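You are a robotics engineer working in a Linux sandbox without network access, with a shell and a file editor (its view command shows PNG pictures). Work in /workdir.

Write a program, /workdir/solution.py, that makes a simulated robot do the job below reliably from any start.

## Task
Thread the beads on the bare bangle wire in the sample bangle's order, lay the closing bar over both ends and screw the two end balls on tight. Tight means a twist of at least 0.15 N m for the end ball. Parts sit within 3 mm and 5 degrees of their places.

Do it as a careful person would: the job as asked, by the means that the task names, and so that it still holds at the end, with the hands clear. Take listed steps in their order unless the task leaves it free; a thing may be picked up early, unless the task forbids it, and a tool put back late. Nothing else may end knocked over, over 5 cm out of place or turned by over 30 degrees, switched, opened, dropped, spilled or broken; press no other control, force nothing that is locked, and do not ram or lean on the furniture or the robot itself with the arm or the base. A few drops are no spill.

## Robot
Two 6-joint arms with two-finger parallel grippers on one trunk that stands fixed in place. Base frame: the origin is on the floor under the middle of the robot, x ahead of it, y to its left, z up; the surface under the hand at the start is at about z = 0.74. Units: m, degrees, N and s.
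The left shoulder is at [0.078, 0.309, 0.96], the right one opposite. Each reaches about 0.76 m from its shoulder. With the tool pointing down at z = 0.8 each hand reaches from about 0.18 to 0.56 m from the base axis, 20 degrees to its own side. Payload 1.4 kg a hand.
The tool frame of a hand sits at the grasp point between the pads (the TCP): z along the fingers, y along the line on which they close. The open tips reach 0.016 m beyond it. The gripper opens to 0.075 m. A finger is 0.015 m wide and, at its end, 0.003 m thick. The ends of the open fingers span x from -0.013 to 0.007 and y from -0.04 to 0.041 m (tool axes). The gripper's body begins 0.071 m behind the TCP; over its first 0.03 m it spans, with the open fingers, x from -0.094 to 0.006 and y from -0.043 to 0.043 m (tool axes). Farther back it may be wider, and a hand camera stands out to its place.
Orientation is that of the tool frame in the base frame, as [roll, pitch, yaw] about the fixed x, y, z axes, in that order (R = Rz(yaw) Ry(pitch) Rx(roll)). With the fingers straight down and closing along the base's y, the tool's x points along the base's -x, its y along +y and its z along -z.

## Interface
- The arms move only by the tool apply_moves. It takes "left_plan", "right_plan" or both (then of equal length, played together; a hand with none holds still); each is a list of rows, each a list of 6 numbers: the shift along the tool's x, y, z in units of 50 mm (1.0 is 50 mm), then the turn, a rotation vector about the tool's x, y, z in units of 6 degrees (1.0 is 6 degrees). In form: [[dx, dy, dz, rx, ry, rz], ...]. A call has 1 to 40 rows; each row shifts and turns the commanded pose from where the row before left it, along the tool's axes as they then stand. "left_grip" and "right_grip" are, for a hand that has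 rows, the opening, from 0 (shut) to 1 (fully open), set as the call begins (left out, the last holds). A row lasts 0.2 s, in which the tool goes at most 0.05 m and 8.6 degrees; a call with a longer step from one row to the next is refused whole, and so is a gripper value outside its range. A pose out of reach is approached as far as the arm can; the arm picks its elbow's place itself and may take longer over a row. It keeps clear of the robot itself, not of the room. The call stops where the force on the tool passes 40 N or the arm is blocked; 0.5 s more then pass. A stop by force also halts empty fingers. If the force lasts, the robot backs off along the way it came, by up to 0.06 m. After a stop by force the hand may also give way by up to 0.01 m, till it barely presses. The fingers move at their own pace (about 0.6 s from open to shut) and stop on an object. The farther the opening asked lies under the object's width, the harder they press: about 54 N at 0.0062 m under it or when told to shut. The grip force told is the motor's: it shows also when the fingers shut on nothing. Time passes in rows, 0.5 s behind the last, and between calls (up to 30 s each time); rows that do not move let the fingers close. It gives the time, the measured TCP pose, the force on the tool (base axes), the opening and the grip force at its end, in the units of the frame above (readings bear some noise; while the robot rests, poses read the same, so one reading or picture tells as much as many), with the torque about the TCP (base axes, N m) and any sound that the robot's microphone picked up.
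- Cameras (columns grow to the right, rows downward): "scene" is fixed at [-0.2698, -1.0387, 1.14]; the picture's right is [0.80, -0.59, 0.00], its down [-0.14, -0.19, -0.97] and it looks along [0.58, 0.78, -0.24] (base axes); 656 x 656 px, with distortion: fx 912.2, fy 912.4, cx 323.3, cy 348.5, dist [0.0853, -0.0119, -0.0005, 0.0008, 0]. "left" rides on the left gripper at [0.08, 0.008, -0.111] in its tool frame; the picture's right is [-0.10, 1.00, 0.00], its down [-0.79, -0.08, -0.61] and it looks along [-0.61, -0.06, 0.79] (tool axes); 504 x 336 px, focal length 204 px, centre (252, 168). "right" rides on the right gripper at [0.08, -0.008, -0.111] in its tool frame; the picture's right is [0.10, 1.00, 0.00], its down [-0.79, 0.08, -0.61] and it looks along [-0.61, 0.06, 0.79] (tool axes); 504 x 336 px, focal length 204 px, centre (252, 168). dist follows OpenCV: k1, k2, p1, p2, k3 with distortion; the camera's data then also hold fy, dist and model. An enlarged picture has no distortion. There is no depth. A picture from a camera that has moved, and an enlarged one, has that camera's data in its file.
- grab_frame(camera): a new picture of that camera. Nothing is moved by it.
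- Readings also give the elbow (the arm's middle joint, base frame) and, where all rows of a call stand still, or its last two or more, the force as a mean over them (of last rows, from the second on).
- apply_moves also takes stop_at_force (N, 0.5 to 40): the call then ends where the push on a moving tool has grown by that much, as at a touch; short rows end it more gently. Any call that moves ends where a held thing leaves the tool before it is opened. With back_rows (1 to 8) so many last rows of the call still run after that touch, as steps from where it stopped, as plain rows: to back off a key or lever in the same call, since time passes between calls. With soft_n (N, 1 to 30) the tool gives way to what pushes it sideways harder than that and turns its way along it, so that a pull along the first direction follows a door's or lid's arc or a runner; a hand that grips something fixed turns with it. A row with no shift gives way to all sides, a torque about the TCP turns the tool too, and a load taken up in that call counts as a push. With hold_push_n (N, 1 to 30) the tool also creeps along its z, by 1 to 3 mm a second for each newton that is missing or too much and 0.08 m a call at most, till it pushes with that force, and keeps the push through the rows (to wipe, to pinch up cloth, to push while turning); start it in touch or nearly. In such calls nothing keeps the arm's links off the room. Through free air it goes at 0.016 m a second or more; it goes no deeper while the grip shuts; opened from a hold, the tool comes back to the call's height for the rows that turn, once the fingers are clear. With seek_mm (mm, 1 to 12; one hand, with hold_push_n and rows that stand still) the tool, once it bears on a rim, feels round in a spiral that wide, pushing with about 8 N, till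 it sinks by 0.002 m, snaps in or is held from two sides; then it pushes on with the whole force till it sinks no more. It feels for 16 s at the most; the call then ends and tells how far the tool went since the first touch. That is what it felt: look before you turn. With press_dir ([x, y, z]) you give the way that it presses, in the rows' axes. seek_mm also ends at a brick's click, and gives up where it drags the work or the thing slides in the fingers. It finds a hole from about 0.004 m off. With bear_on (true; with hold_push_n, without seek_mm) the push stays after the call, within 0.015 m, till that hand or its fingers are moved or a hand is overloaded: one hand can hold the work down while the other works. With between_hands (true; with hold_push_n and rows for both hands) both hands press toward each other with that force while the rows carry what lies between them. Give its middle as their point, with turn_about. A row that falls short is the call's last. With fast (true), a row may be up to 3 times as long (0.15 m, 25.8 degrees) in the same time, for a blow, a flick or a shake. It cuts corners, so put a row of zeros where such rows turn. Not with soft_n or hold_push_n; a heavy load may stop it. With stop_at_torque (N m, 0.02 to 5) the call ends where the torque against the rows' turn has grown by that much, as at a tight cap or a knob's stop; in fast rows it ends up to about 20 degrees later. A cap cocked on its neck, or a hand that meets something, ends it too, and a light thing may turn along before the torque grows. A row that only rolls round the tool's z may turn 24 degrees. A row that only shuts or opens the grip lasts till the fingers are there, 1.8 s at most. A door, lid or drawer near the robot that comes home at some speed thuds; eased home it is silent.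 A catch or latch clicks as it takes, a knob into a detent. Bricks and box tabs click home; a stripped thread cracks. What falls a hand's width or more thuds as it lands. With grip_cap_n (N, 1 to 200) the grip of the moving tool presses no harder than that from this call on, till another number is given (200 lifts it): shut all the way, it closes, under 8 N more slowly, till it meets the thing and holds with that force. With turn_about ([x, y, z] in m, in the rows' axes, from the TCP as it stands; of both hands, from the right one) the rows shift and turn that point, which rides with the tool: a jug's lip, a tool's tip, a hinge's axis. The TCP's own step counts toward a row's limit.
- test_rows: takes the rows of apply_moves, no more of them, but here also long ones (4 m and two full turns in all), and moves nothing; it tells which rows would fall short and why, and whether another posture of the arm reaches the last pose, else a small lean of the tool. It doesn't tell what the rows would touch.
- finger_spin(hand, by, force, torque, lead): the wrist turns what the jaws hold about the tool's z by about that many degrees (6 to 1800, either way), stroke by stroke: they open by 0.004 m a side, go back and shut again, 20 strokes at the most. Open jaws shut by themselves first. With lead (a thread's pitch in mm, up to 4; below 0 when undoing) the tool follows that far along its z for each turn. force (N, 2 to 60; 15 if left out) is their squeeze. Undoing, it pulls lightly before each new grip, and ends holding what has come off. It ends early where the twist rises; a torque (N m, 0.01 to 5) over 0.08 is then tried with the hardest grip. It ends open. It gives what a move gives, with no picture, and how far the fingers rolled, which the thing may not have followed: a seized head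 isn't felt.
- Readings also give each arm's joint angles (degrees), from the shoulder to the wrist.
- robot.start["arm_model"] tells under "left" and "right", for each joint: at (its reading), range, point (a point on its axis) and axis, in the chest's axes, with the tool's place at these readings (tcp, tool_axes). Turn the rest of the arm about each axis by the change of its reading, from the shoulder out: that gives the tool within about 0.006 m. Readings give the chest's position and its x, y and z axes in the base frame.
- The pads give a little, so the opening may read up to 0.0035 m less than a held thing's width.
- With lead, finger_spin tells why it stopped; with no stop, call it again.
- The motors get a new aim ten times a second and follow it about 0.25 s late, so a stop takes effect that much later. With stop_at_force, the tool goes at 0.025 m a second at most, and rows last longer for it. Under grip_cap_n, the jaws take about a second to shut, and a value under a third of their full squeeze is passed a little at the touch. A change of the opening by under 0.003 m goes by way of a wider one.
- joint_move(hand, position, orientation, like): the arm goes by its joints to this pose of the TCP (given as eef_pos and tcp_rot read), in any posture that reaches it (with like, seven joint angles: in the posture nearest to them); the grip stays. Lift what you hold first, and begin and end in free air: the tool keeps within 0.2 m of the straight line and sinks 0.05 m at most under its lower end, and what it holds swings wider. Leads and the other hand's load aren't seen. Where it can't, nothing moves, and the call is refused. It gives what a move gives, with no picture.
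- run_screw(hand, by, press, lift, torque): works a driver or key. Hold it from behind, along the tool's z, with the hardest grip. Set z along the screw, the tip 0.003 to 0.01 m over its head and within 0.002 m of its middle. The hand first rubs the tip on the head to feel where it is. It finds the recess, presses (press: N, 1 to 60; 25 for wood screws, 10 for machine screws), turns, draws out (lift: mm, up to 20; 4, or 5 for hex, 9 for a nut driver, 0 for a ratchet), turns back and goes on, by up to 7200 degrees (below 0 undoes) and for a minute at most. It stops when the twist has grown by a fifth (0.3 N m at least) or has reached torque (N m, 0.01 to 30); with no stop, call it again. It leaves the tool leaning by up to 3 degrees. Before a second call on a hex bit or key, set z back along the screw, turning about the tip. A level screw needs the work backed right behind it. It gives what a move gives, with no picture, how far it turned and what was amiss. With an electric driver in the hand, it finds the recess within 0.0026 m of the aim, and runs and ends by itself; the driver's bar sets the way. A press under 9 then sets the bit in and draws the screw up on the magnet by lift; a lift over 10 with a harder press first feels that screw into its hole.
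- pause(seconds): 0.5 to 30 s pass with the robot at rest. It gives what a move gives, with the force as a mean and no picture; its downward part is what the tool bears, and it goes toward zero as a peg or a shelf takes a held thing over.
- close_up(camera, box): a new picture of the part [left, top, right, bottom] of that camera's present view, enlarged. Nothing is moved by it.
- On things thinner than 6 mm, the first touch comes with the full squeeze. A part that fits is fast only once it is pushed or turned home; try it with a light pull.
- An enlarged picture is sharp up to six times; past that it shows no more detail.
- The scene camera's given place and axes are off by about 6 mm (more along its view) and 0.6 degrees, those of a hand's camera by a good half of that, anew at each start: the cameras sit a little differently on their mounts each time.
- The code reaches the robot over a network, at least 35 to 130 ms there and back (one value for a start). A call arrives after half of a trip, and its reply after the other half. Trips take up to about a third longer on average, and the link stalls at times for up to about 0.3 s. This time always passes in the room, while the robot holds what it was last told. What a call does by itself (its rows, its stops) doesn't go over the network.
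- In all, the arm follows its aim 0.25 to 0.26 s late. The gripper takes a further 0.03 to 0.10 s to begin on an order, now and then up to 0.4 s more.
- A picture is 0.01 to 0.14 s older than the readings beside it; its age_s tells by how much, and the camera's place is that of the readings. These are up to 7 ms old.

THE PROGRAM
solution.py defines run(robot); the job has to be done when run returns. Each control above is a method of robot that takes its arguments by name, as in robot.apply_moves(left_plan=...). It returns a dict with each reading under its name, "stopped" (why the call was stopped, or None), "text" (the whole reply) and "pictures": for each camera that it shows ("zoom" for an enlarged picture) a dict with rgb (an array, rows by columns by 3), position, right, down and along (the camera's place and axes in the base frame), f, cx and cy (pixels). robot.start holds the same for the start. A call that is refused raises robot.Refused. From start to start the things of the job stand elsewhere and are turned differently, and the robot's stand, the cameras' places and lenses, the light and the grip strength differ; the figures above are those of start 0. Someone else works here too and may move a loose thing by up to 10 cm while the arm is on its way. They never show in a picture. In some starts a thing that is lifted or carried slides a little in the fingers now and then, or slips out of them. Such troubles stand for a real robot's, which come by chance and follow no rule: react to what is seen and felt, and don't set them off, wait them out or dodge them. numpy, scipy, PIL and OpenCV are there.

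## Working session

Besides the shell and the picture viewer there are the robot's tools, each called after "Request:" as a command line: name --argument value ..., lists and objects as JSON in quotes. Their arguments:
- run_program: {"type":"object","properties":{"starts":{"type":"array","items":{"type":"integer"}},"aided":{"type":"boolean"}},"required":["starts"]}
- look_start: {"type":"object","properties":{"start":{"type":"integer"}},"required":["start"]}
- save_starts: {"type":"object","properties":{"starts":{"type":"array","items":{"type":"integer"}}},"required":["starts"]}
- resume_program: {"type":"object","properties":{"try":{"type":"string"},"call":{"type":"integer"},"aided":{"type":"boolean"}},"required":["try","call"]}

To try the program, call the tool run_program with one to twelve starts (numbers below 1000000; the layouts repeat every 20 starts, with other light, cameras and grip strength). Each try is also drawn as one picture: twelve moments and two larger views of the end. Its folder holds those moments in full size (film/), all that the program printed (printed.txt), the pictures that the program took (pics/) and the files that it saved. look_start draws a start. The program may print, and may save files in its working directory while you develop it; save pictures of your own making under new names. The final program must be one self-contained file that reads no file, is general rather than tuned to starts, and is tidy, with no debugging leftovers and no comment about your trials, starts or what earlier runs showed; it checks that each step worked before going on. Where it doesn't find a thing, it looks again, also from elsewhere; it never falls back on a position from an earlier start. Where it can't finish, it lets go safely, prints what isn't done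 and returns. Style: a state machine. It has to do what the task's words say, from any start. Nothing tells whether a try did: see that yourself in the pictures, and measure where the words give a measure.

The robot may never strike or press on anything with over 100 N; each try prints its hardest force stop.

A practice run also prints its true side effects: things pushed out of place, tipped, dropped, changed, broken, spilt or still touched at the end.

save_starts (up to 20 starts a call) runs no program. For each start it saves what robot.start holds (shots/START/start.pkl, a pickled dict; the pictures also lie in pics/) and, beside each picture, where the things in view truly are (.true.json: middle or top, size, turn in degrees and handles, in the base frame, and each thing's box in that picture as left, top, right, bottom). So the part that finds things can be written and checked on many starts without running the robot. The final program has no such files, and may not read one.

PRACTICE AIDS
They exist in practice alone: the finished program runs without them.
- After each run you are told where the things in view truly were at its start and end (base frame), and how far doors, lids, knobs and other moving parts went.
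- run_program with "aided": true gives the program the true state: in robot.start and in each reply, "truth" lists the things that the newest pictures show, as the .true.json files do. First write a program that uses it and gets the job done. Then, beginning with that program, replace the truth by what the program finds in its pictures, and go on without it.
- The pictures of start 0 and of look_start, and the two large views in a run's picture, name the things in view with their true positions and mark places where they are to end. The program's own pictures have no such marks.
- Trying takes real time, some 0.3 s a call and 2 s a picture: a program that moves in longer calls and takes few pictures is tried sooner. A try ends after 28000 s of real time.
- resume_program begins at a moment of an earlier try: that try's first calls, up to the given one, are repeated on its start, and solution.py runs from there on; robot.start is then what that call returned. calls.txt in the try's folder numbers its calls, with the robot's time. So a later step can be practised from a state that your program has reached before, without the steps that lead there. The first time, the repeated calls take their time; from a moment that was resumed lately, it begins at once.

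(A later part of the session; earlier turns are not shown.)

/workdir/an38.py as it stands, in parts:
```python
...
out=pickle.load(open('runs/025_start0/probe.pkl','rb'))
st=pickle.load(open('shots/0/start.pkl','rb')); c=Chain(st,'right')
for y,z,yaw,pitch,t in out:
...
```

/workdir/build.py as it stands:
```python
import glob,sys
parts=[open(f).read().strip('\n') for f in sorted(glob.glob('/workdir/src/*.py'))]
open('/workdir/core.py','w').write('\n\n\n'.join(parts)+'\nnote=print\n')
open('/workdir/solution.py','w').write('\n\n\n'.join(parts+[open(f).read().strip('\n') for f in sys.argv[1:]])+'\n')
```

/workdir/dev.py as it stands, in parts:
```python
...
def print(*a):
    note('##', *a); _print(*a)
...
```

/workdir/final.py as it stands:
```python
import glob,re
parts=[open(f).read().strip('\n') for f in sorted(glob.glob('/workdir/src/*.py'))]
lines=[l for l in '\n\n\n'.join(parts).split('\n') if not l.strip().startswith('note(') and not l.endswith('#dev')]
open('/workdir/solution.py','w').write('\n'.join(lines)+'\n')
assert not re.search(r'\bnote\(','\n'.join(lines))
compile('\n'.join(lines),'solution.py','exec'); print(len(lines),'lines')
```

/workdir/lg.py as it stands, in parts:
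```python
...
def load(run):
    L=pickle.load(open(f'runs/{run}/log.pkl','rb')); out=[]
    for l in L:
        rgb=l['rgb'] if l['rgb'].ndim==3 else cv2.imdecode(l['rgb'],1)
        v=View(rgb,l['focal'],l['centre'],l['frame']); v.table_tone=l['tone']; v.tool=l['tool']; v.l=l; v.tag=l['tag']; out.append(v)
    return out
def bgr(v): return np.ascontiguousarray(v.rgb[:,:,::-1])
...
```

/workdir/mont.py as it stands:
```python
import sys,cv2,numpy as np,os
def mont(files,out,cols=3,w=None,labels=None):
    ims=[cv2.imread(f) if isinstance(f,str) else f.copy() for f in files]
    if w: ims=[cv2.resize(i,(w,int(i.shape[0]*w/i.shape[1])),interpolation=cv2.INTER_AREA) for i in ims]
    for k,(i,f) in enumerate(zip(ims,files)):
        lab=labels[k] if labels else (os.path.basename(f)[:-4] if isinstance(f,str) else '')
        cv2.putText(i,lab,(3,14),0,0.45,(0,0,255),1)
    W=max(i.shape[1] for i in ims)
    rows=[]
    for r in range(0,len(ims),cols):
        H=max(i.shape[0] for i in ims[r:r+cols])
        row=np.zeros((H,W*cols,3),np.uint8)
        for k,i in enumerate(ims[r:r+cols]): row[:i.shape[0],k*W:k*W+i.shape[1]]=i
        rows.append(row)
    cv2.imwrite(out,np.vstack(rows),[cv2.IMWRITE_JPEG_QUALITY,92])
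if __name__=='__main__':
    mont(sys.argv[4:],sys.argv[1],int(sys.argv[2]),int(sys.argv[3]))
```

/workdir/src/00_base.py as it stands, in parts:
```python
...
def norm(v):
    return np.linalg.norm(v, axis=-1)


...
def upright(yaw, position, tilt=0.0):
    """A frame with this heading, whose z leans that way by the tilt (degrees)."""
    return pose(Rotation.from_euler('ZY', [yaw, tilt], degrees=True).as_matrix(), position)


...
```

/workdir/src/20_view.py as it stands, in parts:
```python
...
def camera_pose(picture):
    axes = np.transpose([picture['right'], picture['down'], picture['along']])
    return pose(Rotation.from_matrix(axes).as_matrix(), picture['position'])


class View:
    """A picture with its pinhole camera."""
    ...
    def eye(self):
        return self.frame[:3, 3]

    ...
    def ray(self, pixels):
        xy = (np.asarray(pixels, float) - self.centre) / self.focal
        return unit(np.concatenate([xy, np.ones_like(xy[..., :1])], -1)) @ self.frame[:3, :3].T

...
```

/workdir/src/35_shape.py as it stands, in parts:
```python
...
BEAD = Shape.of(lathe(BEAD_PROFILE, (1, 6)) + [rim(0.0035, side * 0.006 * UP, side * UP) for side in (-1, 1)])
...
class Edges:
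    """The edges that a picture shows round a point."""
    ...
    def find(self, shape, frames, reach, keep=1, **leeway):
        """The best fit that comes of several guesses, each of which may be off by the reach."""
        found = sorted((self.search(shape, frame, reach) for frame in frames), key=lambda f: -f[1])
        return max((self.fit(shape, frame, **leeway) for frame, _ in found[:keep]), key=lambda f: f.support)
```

Request:
run_program --starts '[500,503,504,506,507,509,510,512,516,517,518,519]'

```text
start 500: the program ran to its end; ended at 1166 s after 960 calls; force stops 0; side effects: none; picture: runs/033_start500/film.png
truly, at the start (base frame, m): teal bead middle [0.436, -0.423, 0.746], turned 170.0 degrees; white bead middle [0.319, -0.256, 0.746], turned -151.0 degrees; pink bead middle [0.463, 0.197, 0.753], turned -137.0 degrees; yellow bead middle [0.604, -0.072, 0.746], turned -130.0 degrees; white bead middle [0.708, -0.31, 0.746], turned 76.0 degrees; purple bead middle [0.375, 0.134, 0.746], turned 119.0 degrees; teal bead middle [0.554, -0.345, 0.753], turned 118.0 degrees; white bead middle [0.403, -0.029, 0.746], turned 104.0 degrees; pink bead middle [0.337, 0.032, 0.746], turned -112.0 degrees; yellow bead middle [0.42, 0.022, 0.746], turned 65.0 degrees; white bead middle [0.619, -0.274, 0.746], turned -125.0 degrees; purple bead middle [0.485, 0.316, 0.746], turned 163.0 degrees; closing bar middle [0.607, 0.388, 0.758], turned -56.0 degrees; end ball middle [0.397, -0.084, 0.747], turned -155.0 degrees; end ball middle [0.35, -0.089, 0.747], turned -29.0 degrees; red bead middle [0.451, -0.171, 0.753], turned -90.0 degrees
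truly, at the end (base frame, m): teal bead middle [0.498, -0.07, 0.789], turned 168.0 degrees; white bead middle [0.498, -0.014, 0.837], turned -175.0 degrees; pink bead middle [0.498, -0.015, 0.811], turned -102.0 degrees; yellow bead middle [0.498, -0.086, 0.824], turned -177.0 degrees; white bead middle [0.967, -0.204, 0.748], turned 142.0 degrees; purple bead middle [0.375, 0.134, 0.746], turned 119.0 degrees; teal bead middle [0.498, -0.03, 0.789], turned 168.0 degrees; white bead middle [0.498, -0.021, 0.799], turned 85.0 degrees; pink bead middle [0.498, -0.085, 0.811], turned 179.0 degrees; yellow bead middle [0.498, -0.014, 0.824], turned 46.0 degrees; white bead middle [0.498, -0.079, 0.799], turned -157.0 degrees; purple bead middle [0.485, 0.316, 0.746], turned 163.0 degrees; closing bar middle [0.607, 0.388, 0.758], turned -56.0 degrees; end ball middle [0.397, -0.084, 0.747], turned -155.0 degrees; end ball middle [0.35, -0.089, 0.747], turned -29.0 degrees; bead dish middle [0.478, 0.516, 0.76], turned -90.0 degrees
pick: the white bead is not where it was
inspect: the white bead is not where it was
pick: the fingers missed the white bead
inspect: the white bead is not where it was
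choose: no white bead is in sight
choose: no white bead is in sight
choose: no white bead is in sight
choose: no white bead is in sight
choose: no white bead is in sight
choose: no white bead is in sight
choose: no white bead is in sight
choose: no white bead is in sight
choose: no white bead is in sight
choose: no white bead is in sight
choose: no white bead is in sight
choose: no white bead is in sight
choose: no white bead is in sight
Not done: white bead, purple bead, purple bead, closing bar, end ball, end ball

start 503: the program ran to its end; ended at 1292 s after 812 calls; force stops 0; side effects: none; picture: runs/033_start503/film.png
truly, at the start (base frame, m): teal bead middle [0.566, -0.222, 0.753], turned -134.0 degrees; white bead middle [0.55, -0.026, 0.748], turned -3.0 degrees; pink bead middle [0.624, 0.532, 0.746], turned -139.0 degrees; yellow bead middle [0.656, 0.073, 0.746], turned 148.0 degrees; white bead middle [0.368, -0.022, 0.746], turned -83.0 degrees; purple bead middle [0.365, -0.064, 0.746], turned -26.0 degrees; teal bead middle [0.323, -0.113, 0.746], turned -31.0 degrees; white bead middle [0.514, 0.133, 0.753], turned -151.0 degrees; pink bead middle [0.383, 0.022, 0.746], turned 89.0 degrees; yellow bead middle [0.385, 0.307, 0.746], turned 96.0 degrees; white bead middle [0.445, -0.123, 0.753], turned 28.0 degrees; purple bead middle [0.613, 0.301, 0.753], turned -157.0 degrees; closing bar middle [0.488, 0.434, 0.758], turned -85.0 degrees; end ball middle [0.284, 0.125, 0.747], turned -132.0 degrees; end ball middle [0.56, -0.117, 0.754], turned -136.0 degrees; bare bangle wire middle [0.498, 0.05, 0.821], turned -90.0 degrees
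truly, at the end (base frame, m): teal bead middle [0.495, 0.03, 0.789], turned -175.0 degrees; white bead middle [0.494, 0.014, 0.836], turned -1.0 degrees; pink bead middle [0.498, 0.085, 0.811], turned -177.0 degrees; yellow bead middle [0.494, 0.014, 0.824], turned 156.0 degrees; white bead middle [0.497, 0.086, 0.836], turned -20.0 degrees; purple bead middle [0.493, 0.014, 0.848], turned -2.0 degrees; teal bead middle [0.497, 0.07, 0.789], turned 30.0 degrees; white bead middle [0.497, 0.079, 0.799], turned -87.0 degrees; pink bead middle [0.494, 0.015, 0.811], turned 35.0 degrees; yellow bead middle [0.497, 0.086, 0.824], turned 117.0 degrees; white bead middle [0.494, 0.021, 0.799], turned -18.0 degrees; purple bead middle [0.497, 0.086, 0.848], turned -144.0 degrees; closing bar middle [0.495, 0.051, 0.857], turned 87.0 degrees; end ball middle [0.498, 0.086, 0.87], turned -143.0 degrees; end ball middle [0.494, 0.014, 0.87], turned -121.0 degrees; small parts board middle [0.488, 0.434, 0.748], turned -85.0 degrees
pick: the fingers missed the pink bead
inspect: the pink bead is not where it was
Done: the beads match the sample, the bar is on and both end balls are tight

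start 504: the program ran to its end; ended at 1162 s after 736 calls; force stops 0; side effects: none; picture: runs/033_start504/film.png
truly, at the start (base frame, m): teal bead middle [0.369, 0.212, 0.746], turned -84.0 degrees; white bead middle [0.3, -0.166, 0.746], turned -93.0 degrees; pink bead middle [0.704, 0.399, 0.746], turned 106.0 degrees; yellow bead middle [0.65, -0.141, 0.746], turned 10.0 degrees; white bead middle [0.469, -0.039, 0.753], turned -131.0 degrees; purple bead middle [0.648, 0.485, 0.746], turned -6.0 degrees; teal bead middle [0.358, -0.187, 0.746], turned 13.0 degrees; white bead middle [0.692, 0.169, 0.746], turned 165.0 degrees; pink bead middle [0.451, 0.461, 0.746], turned -175.0 degrees; yellow bead middle [0.518, 0.177, 0.746], turned 49.0 degrees; white bead middle [0.399, 0.075, 0.746], turned -75.0 degrees; purple bead middle [0.304, 0.224, 0.746], turned 64.0 degrees; closing bar middle [0.541, 0.534, 0.758], turned -94.0 degrees; end ball middle [0.46, 0.279, 0.754], turned -127.0 degrees; end ball middle [0.418, 0.13, 0.747], turned -74.0 degrees; red bead middle [0.434, -0.027, 0.753], turned -86.0 degrees
truly, at the end (base frame, m): teal bead middle [0.496, 0.121, 0.789], turned -39.0 degrees; white bead middle [0.496, 0.071, 0.799], turned -48.0 degrees; pink bead middle [0.496, 0.066, 0.811], turned 74.0 degrees; yellow bead middle [0.496, 0.064, 0.824], turned -21.0 degrees; white bead middle [0.496, 0.064, 0.836], turned -178.0 degrees; purple bead middle [0.496, 0.136, 0.848], turned -8.0 degrees; teal bead middle [0.496, 0.08, 0.789], turned -16.0 degrees; white bead middle [0.496, 0.13, 0.799], turned -171.0 degrees; pink bead middle [0.496, 0.135, 0.811], turned 178.0 degrees; yellow bead middle [0.496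, 0.137, 0.824], turned 180.0 degrees; white bead middle [0.496, 0.137, 0.836], turned -22.0 degrees; purple bead middle [0.496, 0.064, 0.848], turned 90.0 degrees; closing bar middle [0.497, 0.1, 0.857], turned 90.0 degrees; end ball middle [0.496, 0.137, 0.87], turned -96.0 degrees; end ball middle [0.496, 0.065, 0.87], turned -73.0 degrees; blue bead middle [0.504, 0.338, 0.753], turned -85.0 degrees
Done: the beads match the sample, the bar is on and both end balls are tight

start 506: the program ran to its end; ended at 1468 s after 943 calls; force stops 0; side effects: none; picture: runs/033_start506/film.png
truly, at the start (base frame, m): teal bead middle [0.59, -0.29, 0.753], turned -131.0 degrees; white bead middle [0.373, -0.279, 0.746], turned -29.0 degrees; pink bead middle [0.803, 0.261, 0.746], turned 65.0 degrees; yellow bead middle [0.585, -0.199, 0.753], turned 49.0 degrees; white bead middle [0.59, -0.127, 0.748], turned 178.0 degrees; purple bead middle [0.477, 0.047, 0.753], turned 121.0 degrees; teal bead middle [0.414, -0.057, 0.746], turned -17.0 degrees; white bead middle [0.46, 0.299, 0.746], turned 106.0 degrees; pink bead middle [0.507, 0.116, 0.753], turned 76.0 degrees; yellow bead middle [0.345, -0.068, 0.746], turned 163.0 degrees; white bead middle [0.372, -0.325, 0.746], turned -175.0 degrees; purple bead middle [0.668, 0.042, 0.746], turned -87.0 degrees; closing bar middle [0.464, 0.391, 0.758], turned -102.0 degrees; end ball middle [0.378, 0.1, 0.747], turned -122.0 degrees; end ball middle [0.385, -0.147, 0.747], turned 4.0 degrees; small parts board middle [0.464, 0.391, 0.748], turned -102.0 degrees
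truly, at the end (base frame, m): teal bead middle [0.547, -0.067, 0.789], turned -166.0 degrees; white bead middle [0.547, -0.083, 0.836], turned -54.0 degrees; pink bead middle [0.545, -0.011, 0.811], turned 77.0 degrees; yellow bead middle [0.548, -0.083, 0.824], turned 25.0 degrees; white bead middle [0.545, -0.011, 0.836], turned -173.0 degrees; purple bead middle [0.545, -0.011, 0.848], turned 163.0 degrees; teal bead middle [0.545, -0.027, 0.789], turned -18.0 degrees; white bead middle [0.545, -0.017, 0.799], turned 108.0 degrees; pink bead middle [0.547, -0.082, 0.811], turned 85.0 degrees; yellow bead middle [0.545, -0.011, 0.824], turned 139.0 degrees; white bead middle [0.547, -0.076, 0.799], turned 166.0 degrees; purple bead middle [0.547, -0.083, 0.848], turned -79.0 degrees; closing bar middle [0.546, -0.047, 0.857], turned 92.0 degrees; end ball middle [0.545, -0.011, 0.87], turned -67.0 degrees; end ball middle [0.547, -0.083, 0.87], turned -19.0 degrees; small parts board middle [0.464, 0.391, 0.748], turned -102.0 degrees
pick: the teal bead is not where it was
inspect: the teal bead is not where it was
inspect: the pink bead is not where it was
tighten: the end ball is not tight yet
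tighten: the end ball is not tight yet
Done: the beads match the sample, the bar is on and both end balls are tight

start 507: the program ran to its end; ended at 1507 s after 921 calls; force stops 0; side effects: none; picture: runs/033_start507/film.png
truly, at the start (base frame, m): teal bead middle [0.308, -0.237, 0.746], turned -103.0 degrees; white bead middle [0.576, -0.255, 0.753], turned -122.0 degrees; pink bead middle [0.415, -0.024, 0.746], turned 133.0 degrees; yellow bead middle [0.69, -0.328, 0.746], turned 57.0 degrees; white bead middle [0.682, 0.015, 0.746], turned 50.0 degrees; purple bead middle [0.352, 0.317, 0.746], turned 39.0 degrees; teal bead middle [0.368, -0.297, 0.746], turned -44.0 degrees; white bead middle [0.714, 0.062, 0.746], turned 110.0 degrees; pink bead middle [0.346, 0.002, 0.746], turned 38.0 degrees; yellow bead middle [0.408, 0.223, 0.746], turned 150.0 degrees; white bead middle [0.496, -0.344, 0.753], turned -109.0 degrees; purple bead middle [0.581, 0.09, 0.753], turned 112.0 degrees; closing bar middle [0.417, 0.389, 0.758], turned -104.0 degrees; end ball middle [0.506, 0.019, 0.748], turned 8.0 degrees; end ball middle [0.592, -0.11, 0.747], turned 78.0 degrees; red bead middle [0.451, -0.171, 0.753], turned -90.0 degrees
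truly, at the end (base frame, m): teal bead middle [0.496, -0.03, 0.789], turned -26.0 degrees; white bead middle [0.495, -0.087, 0.836], turned -156.0 degrees; pink bead middle [0.495, -0.086, 0.811], turned 152.0 degrees; yellow bead middle [0.495, -0.087, 0.824], turned 38.0 degrees; white bead middle [0.497, -0.014, 0.836], turned 41.0 degrees; purple bead middle [0.497, -0.014, 0.848], turned 50.0 degrees; teal bead middle [0.495, -0.07, 0.789], turned -66.0 degrees; white bead middle [0.497, -0.021, 0.799], turned 149.0 degrees; pink bead middle [0.497, -0.015, 0.811], turned 99.0 degrees; yellow bead middle [0.497, -0.014, 0.824], turned 178.0 degrees; white bead middle [0.495, -0.08, 0.799], turned -136.0 degrees; purple bead middle [0.495, -0.087, 0.848], turned 110.0 degrees; closing bar middle [0.496, -0.05, 0.857], turned 88.0 degrees; end ball middle [0.497, -0.014, 0.87], turned 89.0 degrees; end ball middle [0.494, -0.086, 0.87], turned 45.0 degrees; small parts board middle [0.417, 0.389, 0.748], turned -104.0 degrees
pick: the teal bead is not where it was
inspect: the teal bead is not where it was
inspect: the white bead is not where it was
tighten: the end ball is not tight yet
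tighten: the end ball is not tight yet
Done: the beads match the sample, the bar is on and both end balls are tight

start 509: the program ran to its end; ended at 1227 s after 780 calls; force stops 0; side effects: none; picture: runs/033_start509/film.png
truly, at the start (base frame, m): teal bead middle [0.326, -0.239, 0.746], turned 7.0 degrees; white bead middle [0.649, -0.292, 0.746], turned 58.0 degrees; pink bead middle [0.4, 0.0, 0.746], turned 4.0 degrees; yellow bead middle [0.55, -0.228, 0.753], turned -11.0 degrees; purple bead middle [0.676, 0.252, 0.746], turned -29.0 degrees; teal bead middle [0.302, -0.093, 0.746], turned -16.0 degrees; white bead middle [0.284, 0.085, 0.746], turned -153.0 degrees; pink bead middle [0.604, -0.059, 0.746], turned -48.0 degrees; yellow bead middle [0.601, -0.103, 0.746], turned 35.0 degrees; white bead middle [0.555, -0.183, 0.753], turned 27.0 degrees; purple bead middle [0.556, 0.287, 0.746], turned -157.0 degrees; closing bar middle [0.521, 0.356, 0.758], turned -68.0 degrees; end ball middle [0.322, 0.062, 0.747], turned -11.0 degrees; end ball middle [0.455, -0.397, 0.747], turned 117.0 degrees; orange bead middle [0.447, -0.269, 0.753], turned -89.0 degrees; red bead middle [0.442, -0.163, 0.753], turned -89.0 degrees
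truly, at the end (base frame, m): teal bead middle [0.496, -0.069, 0.789], turned -42.0 degrees; white bead middle [0.496, -0.085, 0.836], turned 45.0 degrees; pink bead middle [0.495, -0.014, 0.811], turned 63.0 degrees; yellow bead middle [0.496, -0.085, 0.824], turned -31.0 degrees; white bead middle [0.496, -0.078, 0.799], turned 12.0 degrees; purple bead middle [0.496, -0.085, 0.848], turned -37.0 degrees; teal bead middle [0.495, -0.029, 0.789], turned 43.0 degrees; white bead middle [0.495, -0.019, 0.799], turned 167.0 degrees; pink bead middle [0.496, -0.084, 0.811], turned -101.0 degrees; yellow bead middle [0.495, -0.013, 0.824], turned 29.0 degrees; white bead middle [0.495, -0.013, 0.836], turned 31.0 degrees; purple bead middle [0.495, -0.014, 0.848], turned -146.0 degrees; closing bar middle [0.496, -0.049, 0.857], turned 90.0 degrees; end ball middle [0.495, -0.013, 0.87], turned -43.0 degrees; end ball middle [0.496, -0.085, 0.87], turned 118.0 degrees; bead dish middle [0.478, 0.516, 0.76], turned -90.0 degrees
tighten: the end ball is not tight yet
Done: the beads match the sample, the bar is on and both end balls are tight

start 510: the program ran to its end; ended at 1276 s after 764 calls; force stops 0; side effects: none; picture: runs/033_start510/film.png
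truly, at the start (base frame, m): teal bead middle [0.49, -0.086, 0.753], turned -47.0 degrees; white bead middle [0.501, 0.003, 0.753], turned -146.0 degrees; pink bead middle [0.355, 0.268, 0.746], turned -94.0 degrees; yellow bead middle [0.47, -0.205, 0.753], turned 88.0 degrees; white bead middle [0.254, 0.038, 0.746], turned 8.0 degrees; purple bead middle [0.657, 0.394, 0.746], turned -168.0 degrees; teal bead middle [0.51, -0.245, 0.746], turned -14.0 degrees; white bead middle [0.477, 0.28, 0.753], turned 119.0 degrees; pink bead middle [0.303, 0.274, 0.746], turned 15.0 degrees; yellow bead middle [0.336, 0.141, 0.746], turned -70.0 degrees; white bead middle [0.583, -0.09, 0.753], turned 89.0 degrees; purple bead middle [0.631, 0.226, 0.746], turned 101.0 degrees; closing bar middle [0.544, 0.48, 0.758], turned -129.0 degrees; end ball middle [0.389, 0.171, 0.747], turned -99.0 degrees; end ball middle [0.391, 0.046, 0.747], turned 44.0 degrees; orange bead middle [0.454, -0.127, 0.753], turned -90.0 degrees
truly, at the end (base frame, m): teal bead middle [0.494, 0.121, 0.789], turned -40.0 degrees; white bead middle [0.491, 0.065, 0.836], turned 132.0 degrees; pink bead middle [0.491, 0.066, 0.811], turned -114.0 degrees; yellow bead middle [0.491, 0.065, 0.824], turned 63.0 degrees; white bead middle [0.494, 0.137, 0.836], turned -32.0 degrees; purple bead middle [0.494, 0.137, 0.848], turned -156.0 degrees; teal bead middle [0.492, 0.081, 0.789], turned -21.0 degrees; white bead middle [0.494, 0.13, 0.799], turned 159.0 degrees; pink bead middle [0.494, 0.136, 0.811], turned 82.0 degrees; yellow bead middle [0.494, 0.137, 0.825], turned -21.0 degrees; white bead middle [0.492, 0.071, 0.799], turned 48.0 degrees; purple bead middle [0.492, 0.065, 0.848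], turned 74.0 degrees; closing bar middle [0.494, 0.101, 0.857], turned 88.0 degrees; end ball middle [0.494, 0.137, 0.87], turned -60.0 degrees; end ball middle [0.491, 0.065, 0.87], turned 65.0 degrees; blue bead middle [0.501, 0.327, 0.753], turned -90.0 degrees
start_ball: the end ball has not caught the thread
Done: the beads match the sample, the bar is on and both end balls are tight

start 512: the program ran to its end; ended at 1188 s after 744 calls; force stops 0; side effects: none; picture: runs/033_start512/film.png
truly, at the start (base frame, m): teal bead middle [0.639, -0.208, 0.746], turned 165.0 degrees; white bead middle [0.535, -0.34, 0.746], turned -136.0 degrees; pink bead middle [0.415, -0.05, 0.746], turned 161.0 degrees; yellow bead middle [0.34, -0.218, 0.746], turned -113.0 degrees; white bead middle [0.599, -0.079, 0.753], turned 30.0 degrees; purple bead middle [0.433, 0.436, 0.746], turned 65.0 degrees; teal bead middle [0.579, -0.276, 0.753], turned 145.0 degrees; white bead middle [0.392, 0.088, 0.746], turned 59.0 degrees; pink bead middle [0.335, 0.227, 0.746], turned 47.0 degrees; yellow bead middle [0.566, 0.279, 0.753], turned 92.0 degrees; white bead middle [0.356, 0.038, 0.746], turned -71.0 degrees; purple bead middle [0.669, 0.007, 0.746], turned 138.0 degrees; closing bar middle [0.555, 0.436, 0.758], turned -88.0 degrees; end ball middle [0.283, 0.276, 0.747], turned -2.0 degrees; end ball middle [0.608, -0.164, 0.754], turned 72.0 degrees; bare bangle wire middle [0.498, 0.0, 0.821], turned -90.0 degrees
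truly, at the end (base frame, m): teal bead middle [0.495, 0.022, 0.789], turned -175.0 degrees; white bead middle [0.497, -0.027, 0.799], turned -152.0 degrees; pink bead middle [0.497, -0.033, 0.811], turned 109.0 degrees; yellow bead middle [0.498, -0.034, 0.824], turned -166.0 degrees; white bead middle [0.497, -0.035, 0.836], turned -14.0 degrees; purple bead middle [0.495, 0.038, 0.848], turned 67.0 degrees; teal bead middle [0.497, -0.018, 0.789], turned 143.0 degrees; white bead middle [0.495, 0.038, 0.836], turned 35.0 degrees; pink bead middle [0.495, 0.037, 0.812], turned 105.0 degrees; yellow bead middle [0.495, 0.038, 0.824], turned 124.0 degrees; white bead middle [0.495, 0.031, 0.799], turned 6.0 degrees; purple bead middle [0.497, -0.034, 0.848], turned 150.0 degrees; closing bar middle [0.495, 0.003, 0.857], turned 92.0 degrees; end ball middle [0.495, 0.038, 0.87], turned 93.0 degrees; end ball middle [0.497, -0.034, 0.87], turned 58.0 degrees; bead dish middle [0.478, 0.566, 0.76], turned -90.0 degrees
pick: the white bead is not where it was
inspect: the white bead is not where it was
Done: the beads match the sample, the bar is on and both end balls are tight

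start 516: the program ran to its end; ended at 1309 s after 758 calls; force stops 0; side effects: none; picture: runs/033_start516/film.png
truly, at the start (base frame, m): teal bead middle [0.354, -0.058, 0.746], turned 9.0 degrees; white bead middle [0.44, -0.255, 0.748], turned 168.0 degrees; pink bead middle [0.32, 0.416, 0.746], turned -76.0 degrees; yellow bead middle [0.632, 0.044, 0.746], turned -128.0 degrees; white bead middle [0.29, -0.088, 0.746], turned -87.0 degrees; purple bead middle [0.549, 0.252, 0.753], turned -145.0 degrees; teal bead middle [0.378, -0.144, 0.746], turned -174.0 degrees; white bead middle [0.64, 0.184, 0.746], turned 1.0 degrees; pink bead middle [0.402, 0.332, 0.748], turned -107.0 degrees; yellow bead middle [0.409, 0.382, 0.746], turned -73.0 degrees; white bead middle [0.541, -0.245, 0.753], turned 131.0 degrees; purple bead middle [0.684, 0.359, 0.746], turned 138.0 degrees; closing bar middle [0.549, 0.474, 0.758], turned -96.0 degrees; end ball middle [0.284, 0.128, 0.747], turned -77.0 degrees; end ball middle [0.633, -0.064, 0.747], turned 111.0 degrees; blue bead middle [0.501, 0.277, 0.753], turned -90.0 degrees
truly, at the end (base frame, m): teal bead middle [0.496, 0.072, 0.789], turned 76.0 degrees; white bead middle [0.492, 0.022, 0.799], turned -105.0 degrees; pink bead middle [0.497, 0.086, 0.811], turned -105.0 degrees; yellow bead middle [0.492, 0.016, 0.824], turned -100.0 degrees; white bead middle [0.497, 0.087, 0.836], turned -11.0 degrees; purple bead middle [0.492, 0.015, 0.848], turned -151.0 degrees; teal bead middle [0.493, 0.031, 0.789], turned 152.0 degrees; white bead middle [0.496, 0.081, 0.799], turned 20.0 degrees; pink bead middle [0.492, 0.017, 0.811], turned -134.0 degrees; yellow bead middle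 [0.497, 0.087, 0.824], turned -25.0 degrees; white bead middle [0.492, 0.015, 0.836], turned 105.0 degrees; purple bead middle [0.497, 0.087, 0.848], turned 149.0 degrees; closing bar middle [0.495, 0.052, 0.857], turned 86.0 degrees; end ball middle [0.497, 0.087, 0.87], turned -109.0 degrees; end ball middle [0.492, 0.016, 0.87], turned 98.0 degrees; blue bead middle [0.501, 0.277, 0.753], turned -90.0 degrees
Done: the beads match the sample, the bar is on and both end balls are tight

start 517: the program ran to its end; ended at 1397 s after 887 calls; force stops 0; side effects: none; picture: runs/033_start517/film.png
truly, at the start (base frame, m): teal bead middle [0.558, -0.238, 0.753], turned -120.0 degrees; white bead middle [0.492, -0.4, 0.746], turned 99.0 degrees; pink bead middle [0.67, 0.069, 0.746], turned -15.0 degrees; yellow bead middle [0.38, -0.147, 0.746], turned -175.0 degrees; white bead middle [0.391, -0.013, 0.746], turned 152.0 degrees; purple bead middle [0.429, -0.104, 0.746], turned -5.0 degrees; teal bead middle [0.348, -0.32, 0.746], turned -29.0 degrees; white bead middle [0.69, 0.205, 0.746], turned 106.0 degrees; pink bead middle [0.574, 0.271, 0.748], turned 179.0 degrees; yellow bead middle [0.388, 0.256, 0.746], turned -137.0 degrees; white bead middle [0.463, -0.113, 0.746], turned -68.0 degrees; purple bead middle [0.629, 0.157, 0.753], turned 25.0 degrees; closing bar middle [0.605, 0.35, 0.758], turned -93.0 degrees; end ball middle [0.434, 0.114, 0.747], turned 44.0 degrees; end ball middle [0.689, -0.193, 0.747], turned 90.0 degrees; red bead middle [0.501, -0.171, 0.753], turned -90.0 degrees
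truly, at the end (base frame, m): teal bead middle [0.547, -0.03, 0.789], turned -137.0 degrees; white bead middle [0.548, -0.079, 0.799], turned 86.0 degrees; pink bead middle [0.547, -0.085, 0.811], turned -13.0 degrees; yellow bead middle [0.548, -0.086, 0.824], turned 140.0 degrees; white bead middle [0.547, -0.014, 0.836], turned -165.0 degrees; purple bead middle [0.547, -0.086, 0.848], turned -50.0 degrees; teal bead middle [0.548, -0.07, 0.789], turned -19.0 degrees; white bead middle [0.547, -0.021, 0.799], turned 125.0 degrees; pink bead middle [0.547, -0.015, 0.811], turned 38.0 degrees; yellow bead middle [0.547, -0.014, 0.824], turned -115.0 degrees; white bead middle [0.548, -0.086, 0.836], turned -111.0 degrees; purple bead middle [0.547, -0.013, 0.848], turned 40.0 degrees; closing bar middle [0.548, -0.049, 0.857], turned 90.0 degrees; end ball middle [0.547, -0.014, 0.87], turned 79.0 degrees; end ball middle [0.548, -0.086, 0.87], turned 67.0 degrees; orange bead middle [0.504, -0.277, 0.753], turned -90.0 degrees
Done: the beads match the sample, the bar is on and both end balls are tight

start 518: the program ran to its end; ended at 1286 s after 810 calls; force stops 0; side effects: none; picture: runs/033_start518/film.png
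truly, at the start (base frame, m): teal bead middle [0.584, -0.463, 0.746], turned 97.0 degrees; white bead middle [0.301, -0.238, 0.746], turned 144.0 degrees; pink bead middle [0.335, 0.245, 0.746], turned 5.0 degrees; yellow bead middle [0.702, -0.06, 0.746], turned 91.0 degrees; white bead middle [0.454, -0.402, 0.746], turned -72.0 degrees; purple bead middle [0.522, 0.141, 0.753], turned -4.0 degrees; teal bead middle [0.51, -0.207, 0.753], turned -87.0 degrees; white bead middle [0.464, 0.132, 0.753], turned 19.0 degrees; pink bead middle [0.348, 0.392, 0.746], turned -85.0 degrees; yellow bead middle [0.332, 0.011, 0.746], turned -11.0 degrees; white bead middle [0.317, -0.298, 0.746], turned -123.0 degrees; purple bead middle [0.598, -0.009, 0.746], turned -99.0 degrees; closing bar middle [0.538, 0.392, 0.758], turned -113.0 degrees; end ball middle [0.264, 0.141, 0.747], turned -67.0 degrees; end ball middle [0.521, -0.32, 0.754], turned -136.0 degrees; red bead middle [0.451, -0.185, 0.753], turned -87.0 degrees
truly, at the end (base frame, m): teal bead middle [0.493, -0.072, 0.789], turned 89.0 degrees; white bead middle [0.5, -0.017, 0.836], turned 102.0 degrees; pink bead middle [0.492, -0.087, 0.811], turned 7.0 degrees; yellow bead middle [0.492, -0.088, 0.824], turned 44.0 degrees; white bead middle [0.493, -0.081, 0.799], turned -79.0 degrees; purple bead middle [0.499, -0.017, 0.848], turned 29.0 degrees; teal bead middle [0.498, -0.032, 0.789], turned -78.0 degrees; white bead middle [0.499, -0.023, 0.799], turned 49.0 degrees; pink bead middle [0.499, -0.017, 0.811], turned -96.0 degrees; yellow bead middle [0.499, -0.017, 0.824], turned 21.0 degrees; white bead middle [0.492, -0.088, 0.836], turned 163.0 degrees; purple bead middle [0.492, -0.088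, 0.848], turned -92.0 degrees; closing bar middle [0.497, -0.053, 0.857], turned 84.0 degrees; end ball middle [0.5, -0.016, 0.87], turned -124.0 degrees; end ball middle [0.492, -0.088, 0.87], turned -130.0 degrees; bead dish middle [0.478, 0.516, 0.76], turned -90.0 degrees
pick: the yellow bead is not where it was
inspect: the yellow bead is not where it was
Done: the beads match the sample, the bar is on and both end balls are tight

start 519: the program ran to its end; ended at 1281 s after 828 calls; force stops 0; side effects: none; picture: runs/033_start519/film.png
truly, at the start (base frame, m): teal bead middle [0.322, -0.183, 0.746], turned 128.0 degrees; white bead middle [0.615, -0.286, 0.746], turned -114.0 degrees; pink bead middle [0.374, 0.198, 0.746], turned -36.0 degrees; yellow bead middle [0.659, 0.0, 0.746], turned -115.0 degrees; white bead middle [0.32, -0.251, 0.746], turned -69.0 degrees; purple bead middle [0.371, -0.082, 0.746], turned 62.0 degrees; teal bead middle [0.549, -0.35, 0.753], turned 67.0 degrees; white bead middle [0.602, -0.012, 0.746], turned -87.0 degrees; pink bead middle [0.39, 0.132, 0.746], turned 9.0 degrees; yellow bead middle [0.398, 0.376, 0.746], turned 94.0 degrees; white bead middle [0.554, -0.416, 0.746], turned 64.0 degrees; purple bead middle [0.326, 0.236, 0.746], turned -68.0 degrees; closing bar middle [0.558, 0.377, 0.758], turned -57.0 degrees; end ball middle [0.578, 0.186, 0.754], turned 5.0 degrees; end ball middle [0.653, -0.344, 0.747], turned 16.0 degrees; bare bangle wire middle [0.498, -0.05, 0.821], turned -90.0 degrees
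truly, at the end (base frame, m): teal bead middle [0.495, -0.028, 0.789], turned 116.0 degrees; white bead middle [0.497, -0.084, 0.836], turned -139.0 degrees; pink bead middle [0.495, -0.013, 0.811], turned -7.0 degrees; yellow bead middle [0.497, -0.084, 0.824], turned -112.0 degrees; white bead middle [0.495, -0.012, 0.836], turned -93.0 degrees; purple bead middle [0.497, -0.085, 0.848], turned 91.0 degrees; teal bead middle [0.496, -0.068, 0.789], turned 51.0 degrees; white bead middle [0.495, -0.019, 0.799], turned -31.0 degrees; pink bead middle [0.497, -0.083, 0.811], turned 14.0 degrees; yellow bead middle [0.495, -0.012, 0.824], turned 94.0 degrees; white bead middle [0.497, -0.077, 0.799], turned 50.0 degrees; purple bead middle [0.495, -0.012, 0.848], turned -3.0 degrees; closing bar middle [0.495, -0.048, 0.857], turned -89.0 degrees; end ball middle [0.495, -0.012, 0.87], turned 47.0 degrees; end ball middle [0.497, -0.084, 0.87], turned -6.0 degrees; orange bead middle [0.454, -0.277, 0.753], turned -90.0 degrees
Done: the beads match the sample, the bar is on and both end balls are tight
```

```bash
cd /workdir; ls runs/033_start500/pics | head -5; ls runs/033_start500/pics | wc -l; head -3 runs/033_start500/calls.txt | cut -c1-300; grep -n "grip_cap" runs/033_start500/calls.txt | cut -c1-200; grep -n "grip_cap" runs/033_start503/calls.txt | cut -c1-100 | head -8
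```

```text
000_left.json
000_left.png
000_right.json
000_right.png
000_scene.json
926
1 1.5 s apply_moves
2 3.9 s apply_moves
3 5.6 s apply_moves
```

```bash
cd /workdir && cat > pics.py <<'E'
import json,glob,sys,numpy as np,cv2
from mont import mont
def listing(run):
    out=[]
    for f in sorted(glob.glob(f'runs/{run}/pics/*.json')):
        d=json.load(open(f)); out.append((f[:-5],np.array(d['position']),np.array(d['along']),d['f']))
    return out
if __name__=='__main__':
    run=sys.argv[1]; X=np.array(eval(sys.argv[2])); r=float(sys.argv[3])
    L=[l for l in listing(run) if np.linalg.norm(l[1]-X)<r][:15]
    for l in L: print(l[0].split('/')[-1],l[1],l[2],round(l[3]))
    mont([np.ascontiguousarray(cv2.imread(l[0]+'.png')[::-1,::-1]) for l in L],'tmp/a.jpg',4,440,[l[0].split('/')[-1] for l in L])
E
python3 pics.py 033_start500 "[0.66,-0.31,0.75]" 0.17
```

```text
161_zoom [ 0.5662 -0.3084  0.8274] [ 0.9871 -0.0085 -0.1599] 1227
364_zoom [ 0.622  -0.2762  0.8011] [0.9871 0.1406 0.0762] 1227
367_zoom [ 0.6165 -0.2718  0.773 ] [0.9875 0.1445 0.0629] 1227
373_zoom [ 0.6162 -0.2734  0.7625] [0.988  0.1395 0.065 ] 1227
```

View /workdir/tmp/a.jpg

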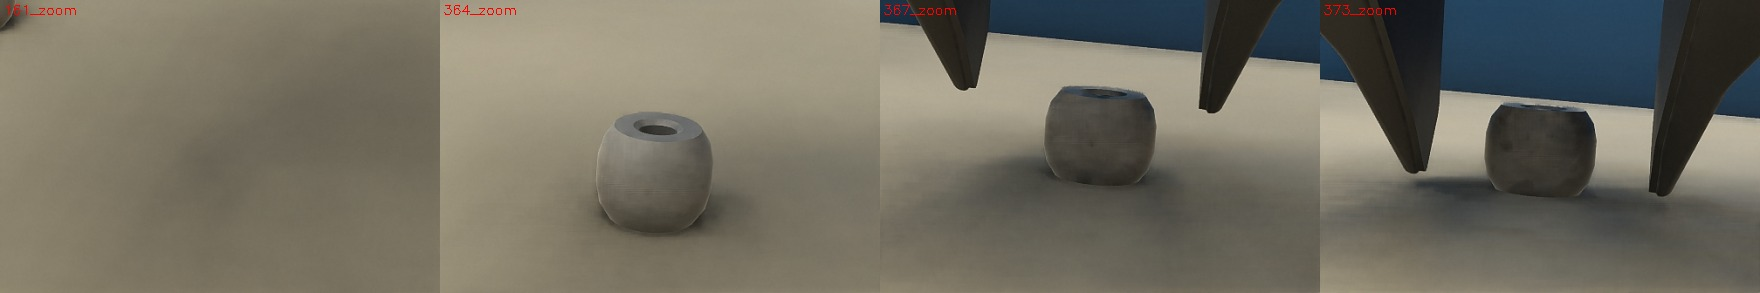

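```bash
cd /workdir && cat an60.py | head -40; sed -n 330,345p runs/033_start500/calls.txt; cat > an66.py <<'E'
from lg import *
run='033_start500'
st=pickle.load(open('shots/0/start.pkl','rb'))
import os
fs=sorted(glob.glob(f'runs/{run}/pics/3[5-8]*.json')); ims=[]
for f in fs:
    d=json.load(open(f)); print(os.path.basename(f),d['position'],d['along'],round(d['f']))
    if round(d['f'])!=1227: continue
    rgb=cv2.imread(f[:-4]+'png')[:,:,::-1].copy(); v=View(rgb,d['f'],[d['cx']-.5,d['cy']-.5],camera_pose(d))
    if v.eye[2]>.81: continue
    best=[]
    for dist in (.135,.14,.145,.15,.155):
        p=v.eye+dist*v.ray([252,168]); E=Edges(v,p,.025,.0001); ft=E.find(BEAD,[upright(0,p)],.011,tilt=3); best.append((round(ft.support,2),round(norm(ft.position-v.eye)*1e3,1)))
    print('   ',best,ft.position*1e3)
    ims.append(cv2.resize(np.ascontiguousarray(bgr(v)[::-1,::-1]),None,fx=1.6,fy=1.6,interpolation=cv2.INTER_CUBIC))
mont([np.clip(i*1.6,0,255).astype(np.uint8) for i in ims[-2:]],'tmp/a.jpg',2,806,['',''])
E
python3 build.py; python3 final.py; python3 an66.py
```

```text
import re,glob,sys,numpy as np
np.set_printoptions(precision=1,suppress=True,floatmode='fixed',sign=' ',linewidth=200)
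num=lambda s:[float(x) for x in re.findall(r'-?\d+\.?\d*',s)]
R=[];F=[]
for f in sorted(sum((glob.glob(f'runs/{p}*/trace.txt') for p in sys.argv[1:]),[])):
    L=open(f).read().split('\n'); kind=''
    for i,l in enumerate(L):
        if '] inspect ' in l: kind=l.split()[2]
        if '] bar ' in l: kind='bar'
        if re.match(r'\[\d+\] pick ',l):
            n=num(l.split('pick')[1]); fits=[]
            for m in L[i+1:i+9]:
                if ']   fit' not in m: break
                fits.append(num(m.split('fit')[1]))
            if fits and fits[0][0]>.25: F.append(fits[0][:4])
            if len(fits)>=3:
                d=np.array(fits[-1][4:7])-n[3:6]
                held=[num(m.split('held')[1]) for m in L[i+4:i+12] if '] held' in m][:1]
                R.append((np.hypot(d[0],d[2]),f[5:18],l.split()[0],kind,180-n[1],len(fits),fits[-1][0],d,np.array(fits[-1][4:7]),np.array(held[0][:7]) if held else None))
D=np.array([r[7] for r in R]); print(len(R),D.mean(0),D.std(0))
for r in sorted(R,key=lambda r:-r[0])[:16]: print(*r[1:])
F=np.array(F); print(F.mean(0),F.std(0),np.sort(np.linalg.norm(F[:,1:],axis=1))[-20:])
print('weak last',sorted((r[6],r[1],r[2],r[3]) for r in R)[:8])
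330 458.1 s apply_moves
331 458.1 s close_up
332 459.1 s apply_moves
333 460.3 s apply_moves
334 461.1 s apply_moves
335 461.8 s apply_moves
336 462.6 s apply_moves
337 462.6 s close_up
338 464.6 s apply_moves
339 465.6 s apply_moves
340 466.9 s apply_moves
341 470.6 s apply_moves
342 470.6 s close_up
343 470.7 s close_up
344 473.8 s apply_moves
345 475.2 s apply_moves
1998 lines
350_zoom.json [0.3656, -0.0579, 0.9379] [0.9023, 0.3657, -0.2282] 672
360_zoom.json [0.3495, -0.0507, 0.9957] [0.9416, 0.0441, -0.3337] 647
362_zoom.json [0.4442, -0.268, 1.0077] [0.951, 0.0824, -0.298] 1227
364_zoom.json [0.622, -0.2762, 0.8011] [0.9871, 0.1406, 0.0762] 1227
    [(0.36, np.float64(136.0)), (0.45, np.float64(146.7)), (0.67, np.float64(153.3)), (0.83, np.float64(158.7)), (0.85, np.float64(158.9))] [ 771.90 -250.85  754.72]
367_zoom.json [0.6165, -0.2718, 0.773] [0.9875, 0.1445, 0.0629] 1227
    [(0.67, np.float64(136.3)), (0.5, np.float64(143.6)), (0.47, np.float64(143.7)), (0.37, np.float64(152.5)), (0.81, np.float64(156.1))] [ 770.12 -249.89  755.68]
373_zoom.json [0.6162, -0.2734, 0.7625] [0.988, 0.1395, 0.065] 1227
    [(0.68, np.float64(138.9)), (0.81, np.float64(139.4)), (0.81, np.float64(139.5)), (0.64, np.float64(153.9)), (0.59, np.float64(154.0))] [ 768.33 -250.50  755.39]
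379_zoom.json [0.3756, -0.2734, 0.9959] [0.9798, 0.0987, -0.1735] 1227
380_zoom.json [0.3758, -0.2746, 0.9957] [0.9799, 0.0975, -0.174] 609
389_zoom.json [0.2318, 0.3052, 1.1173] [0.5399, -0.0855, -0.8374] 382
```

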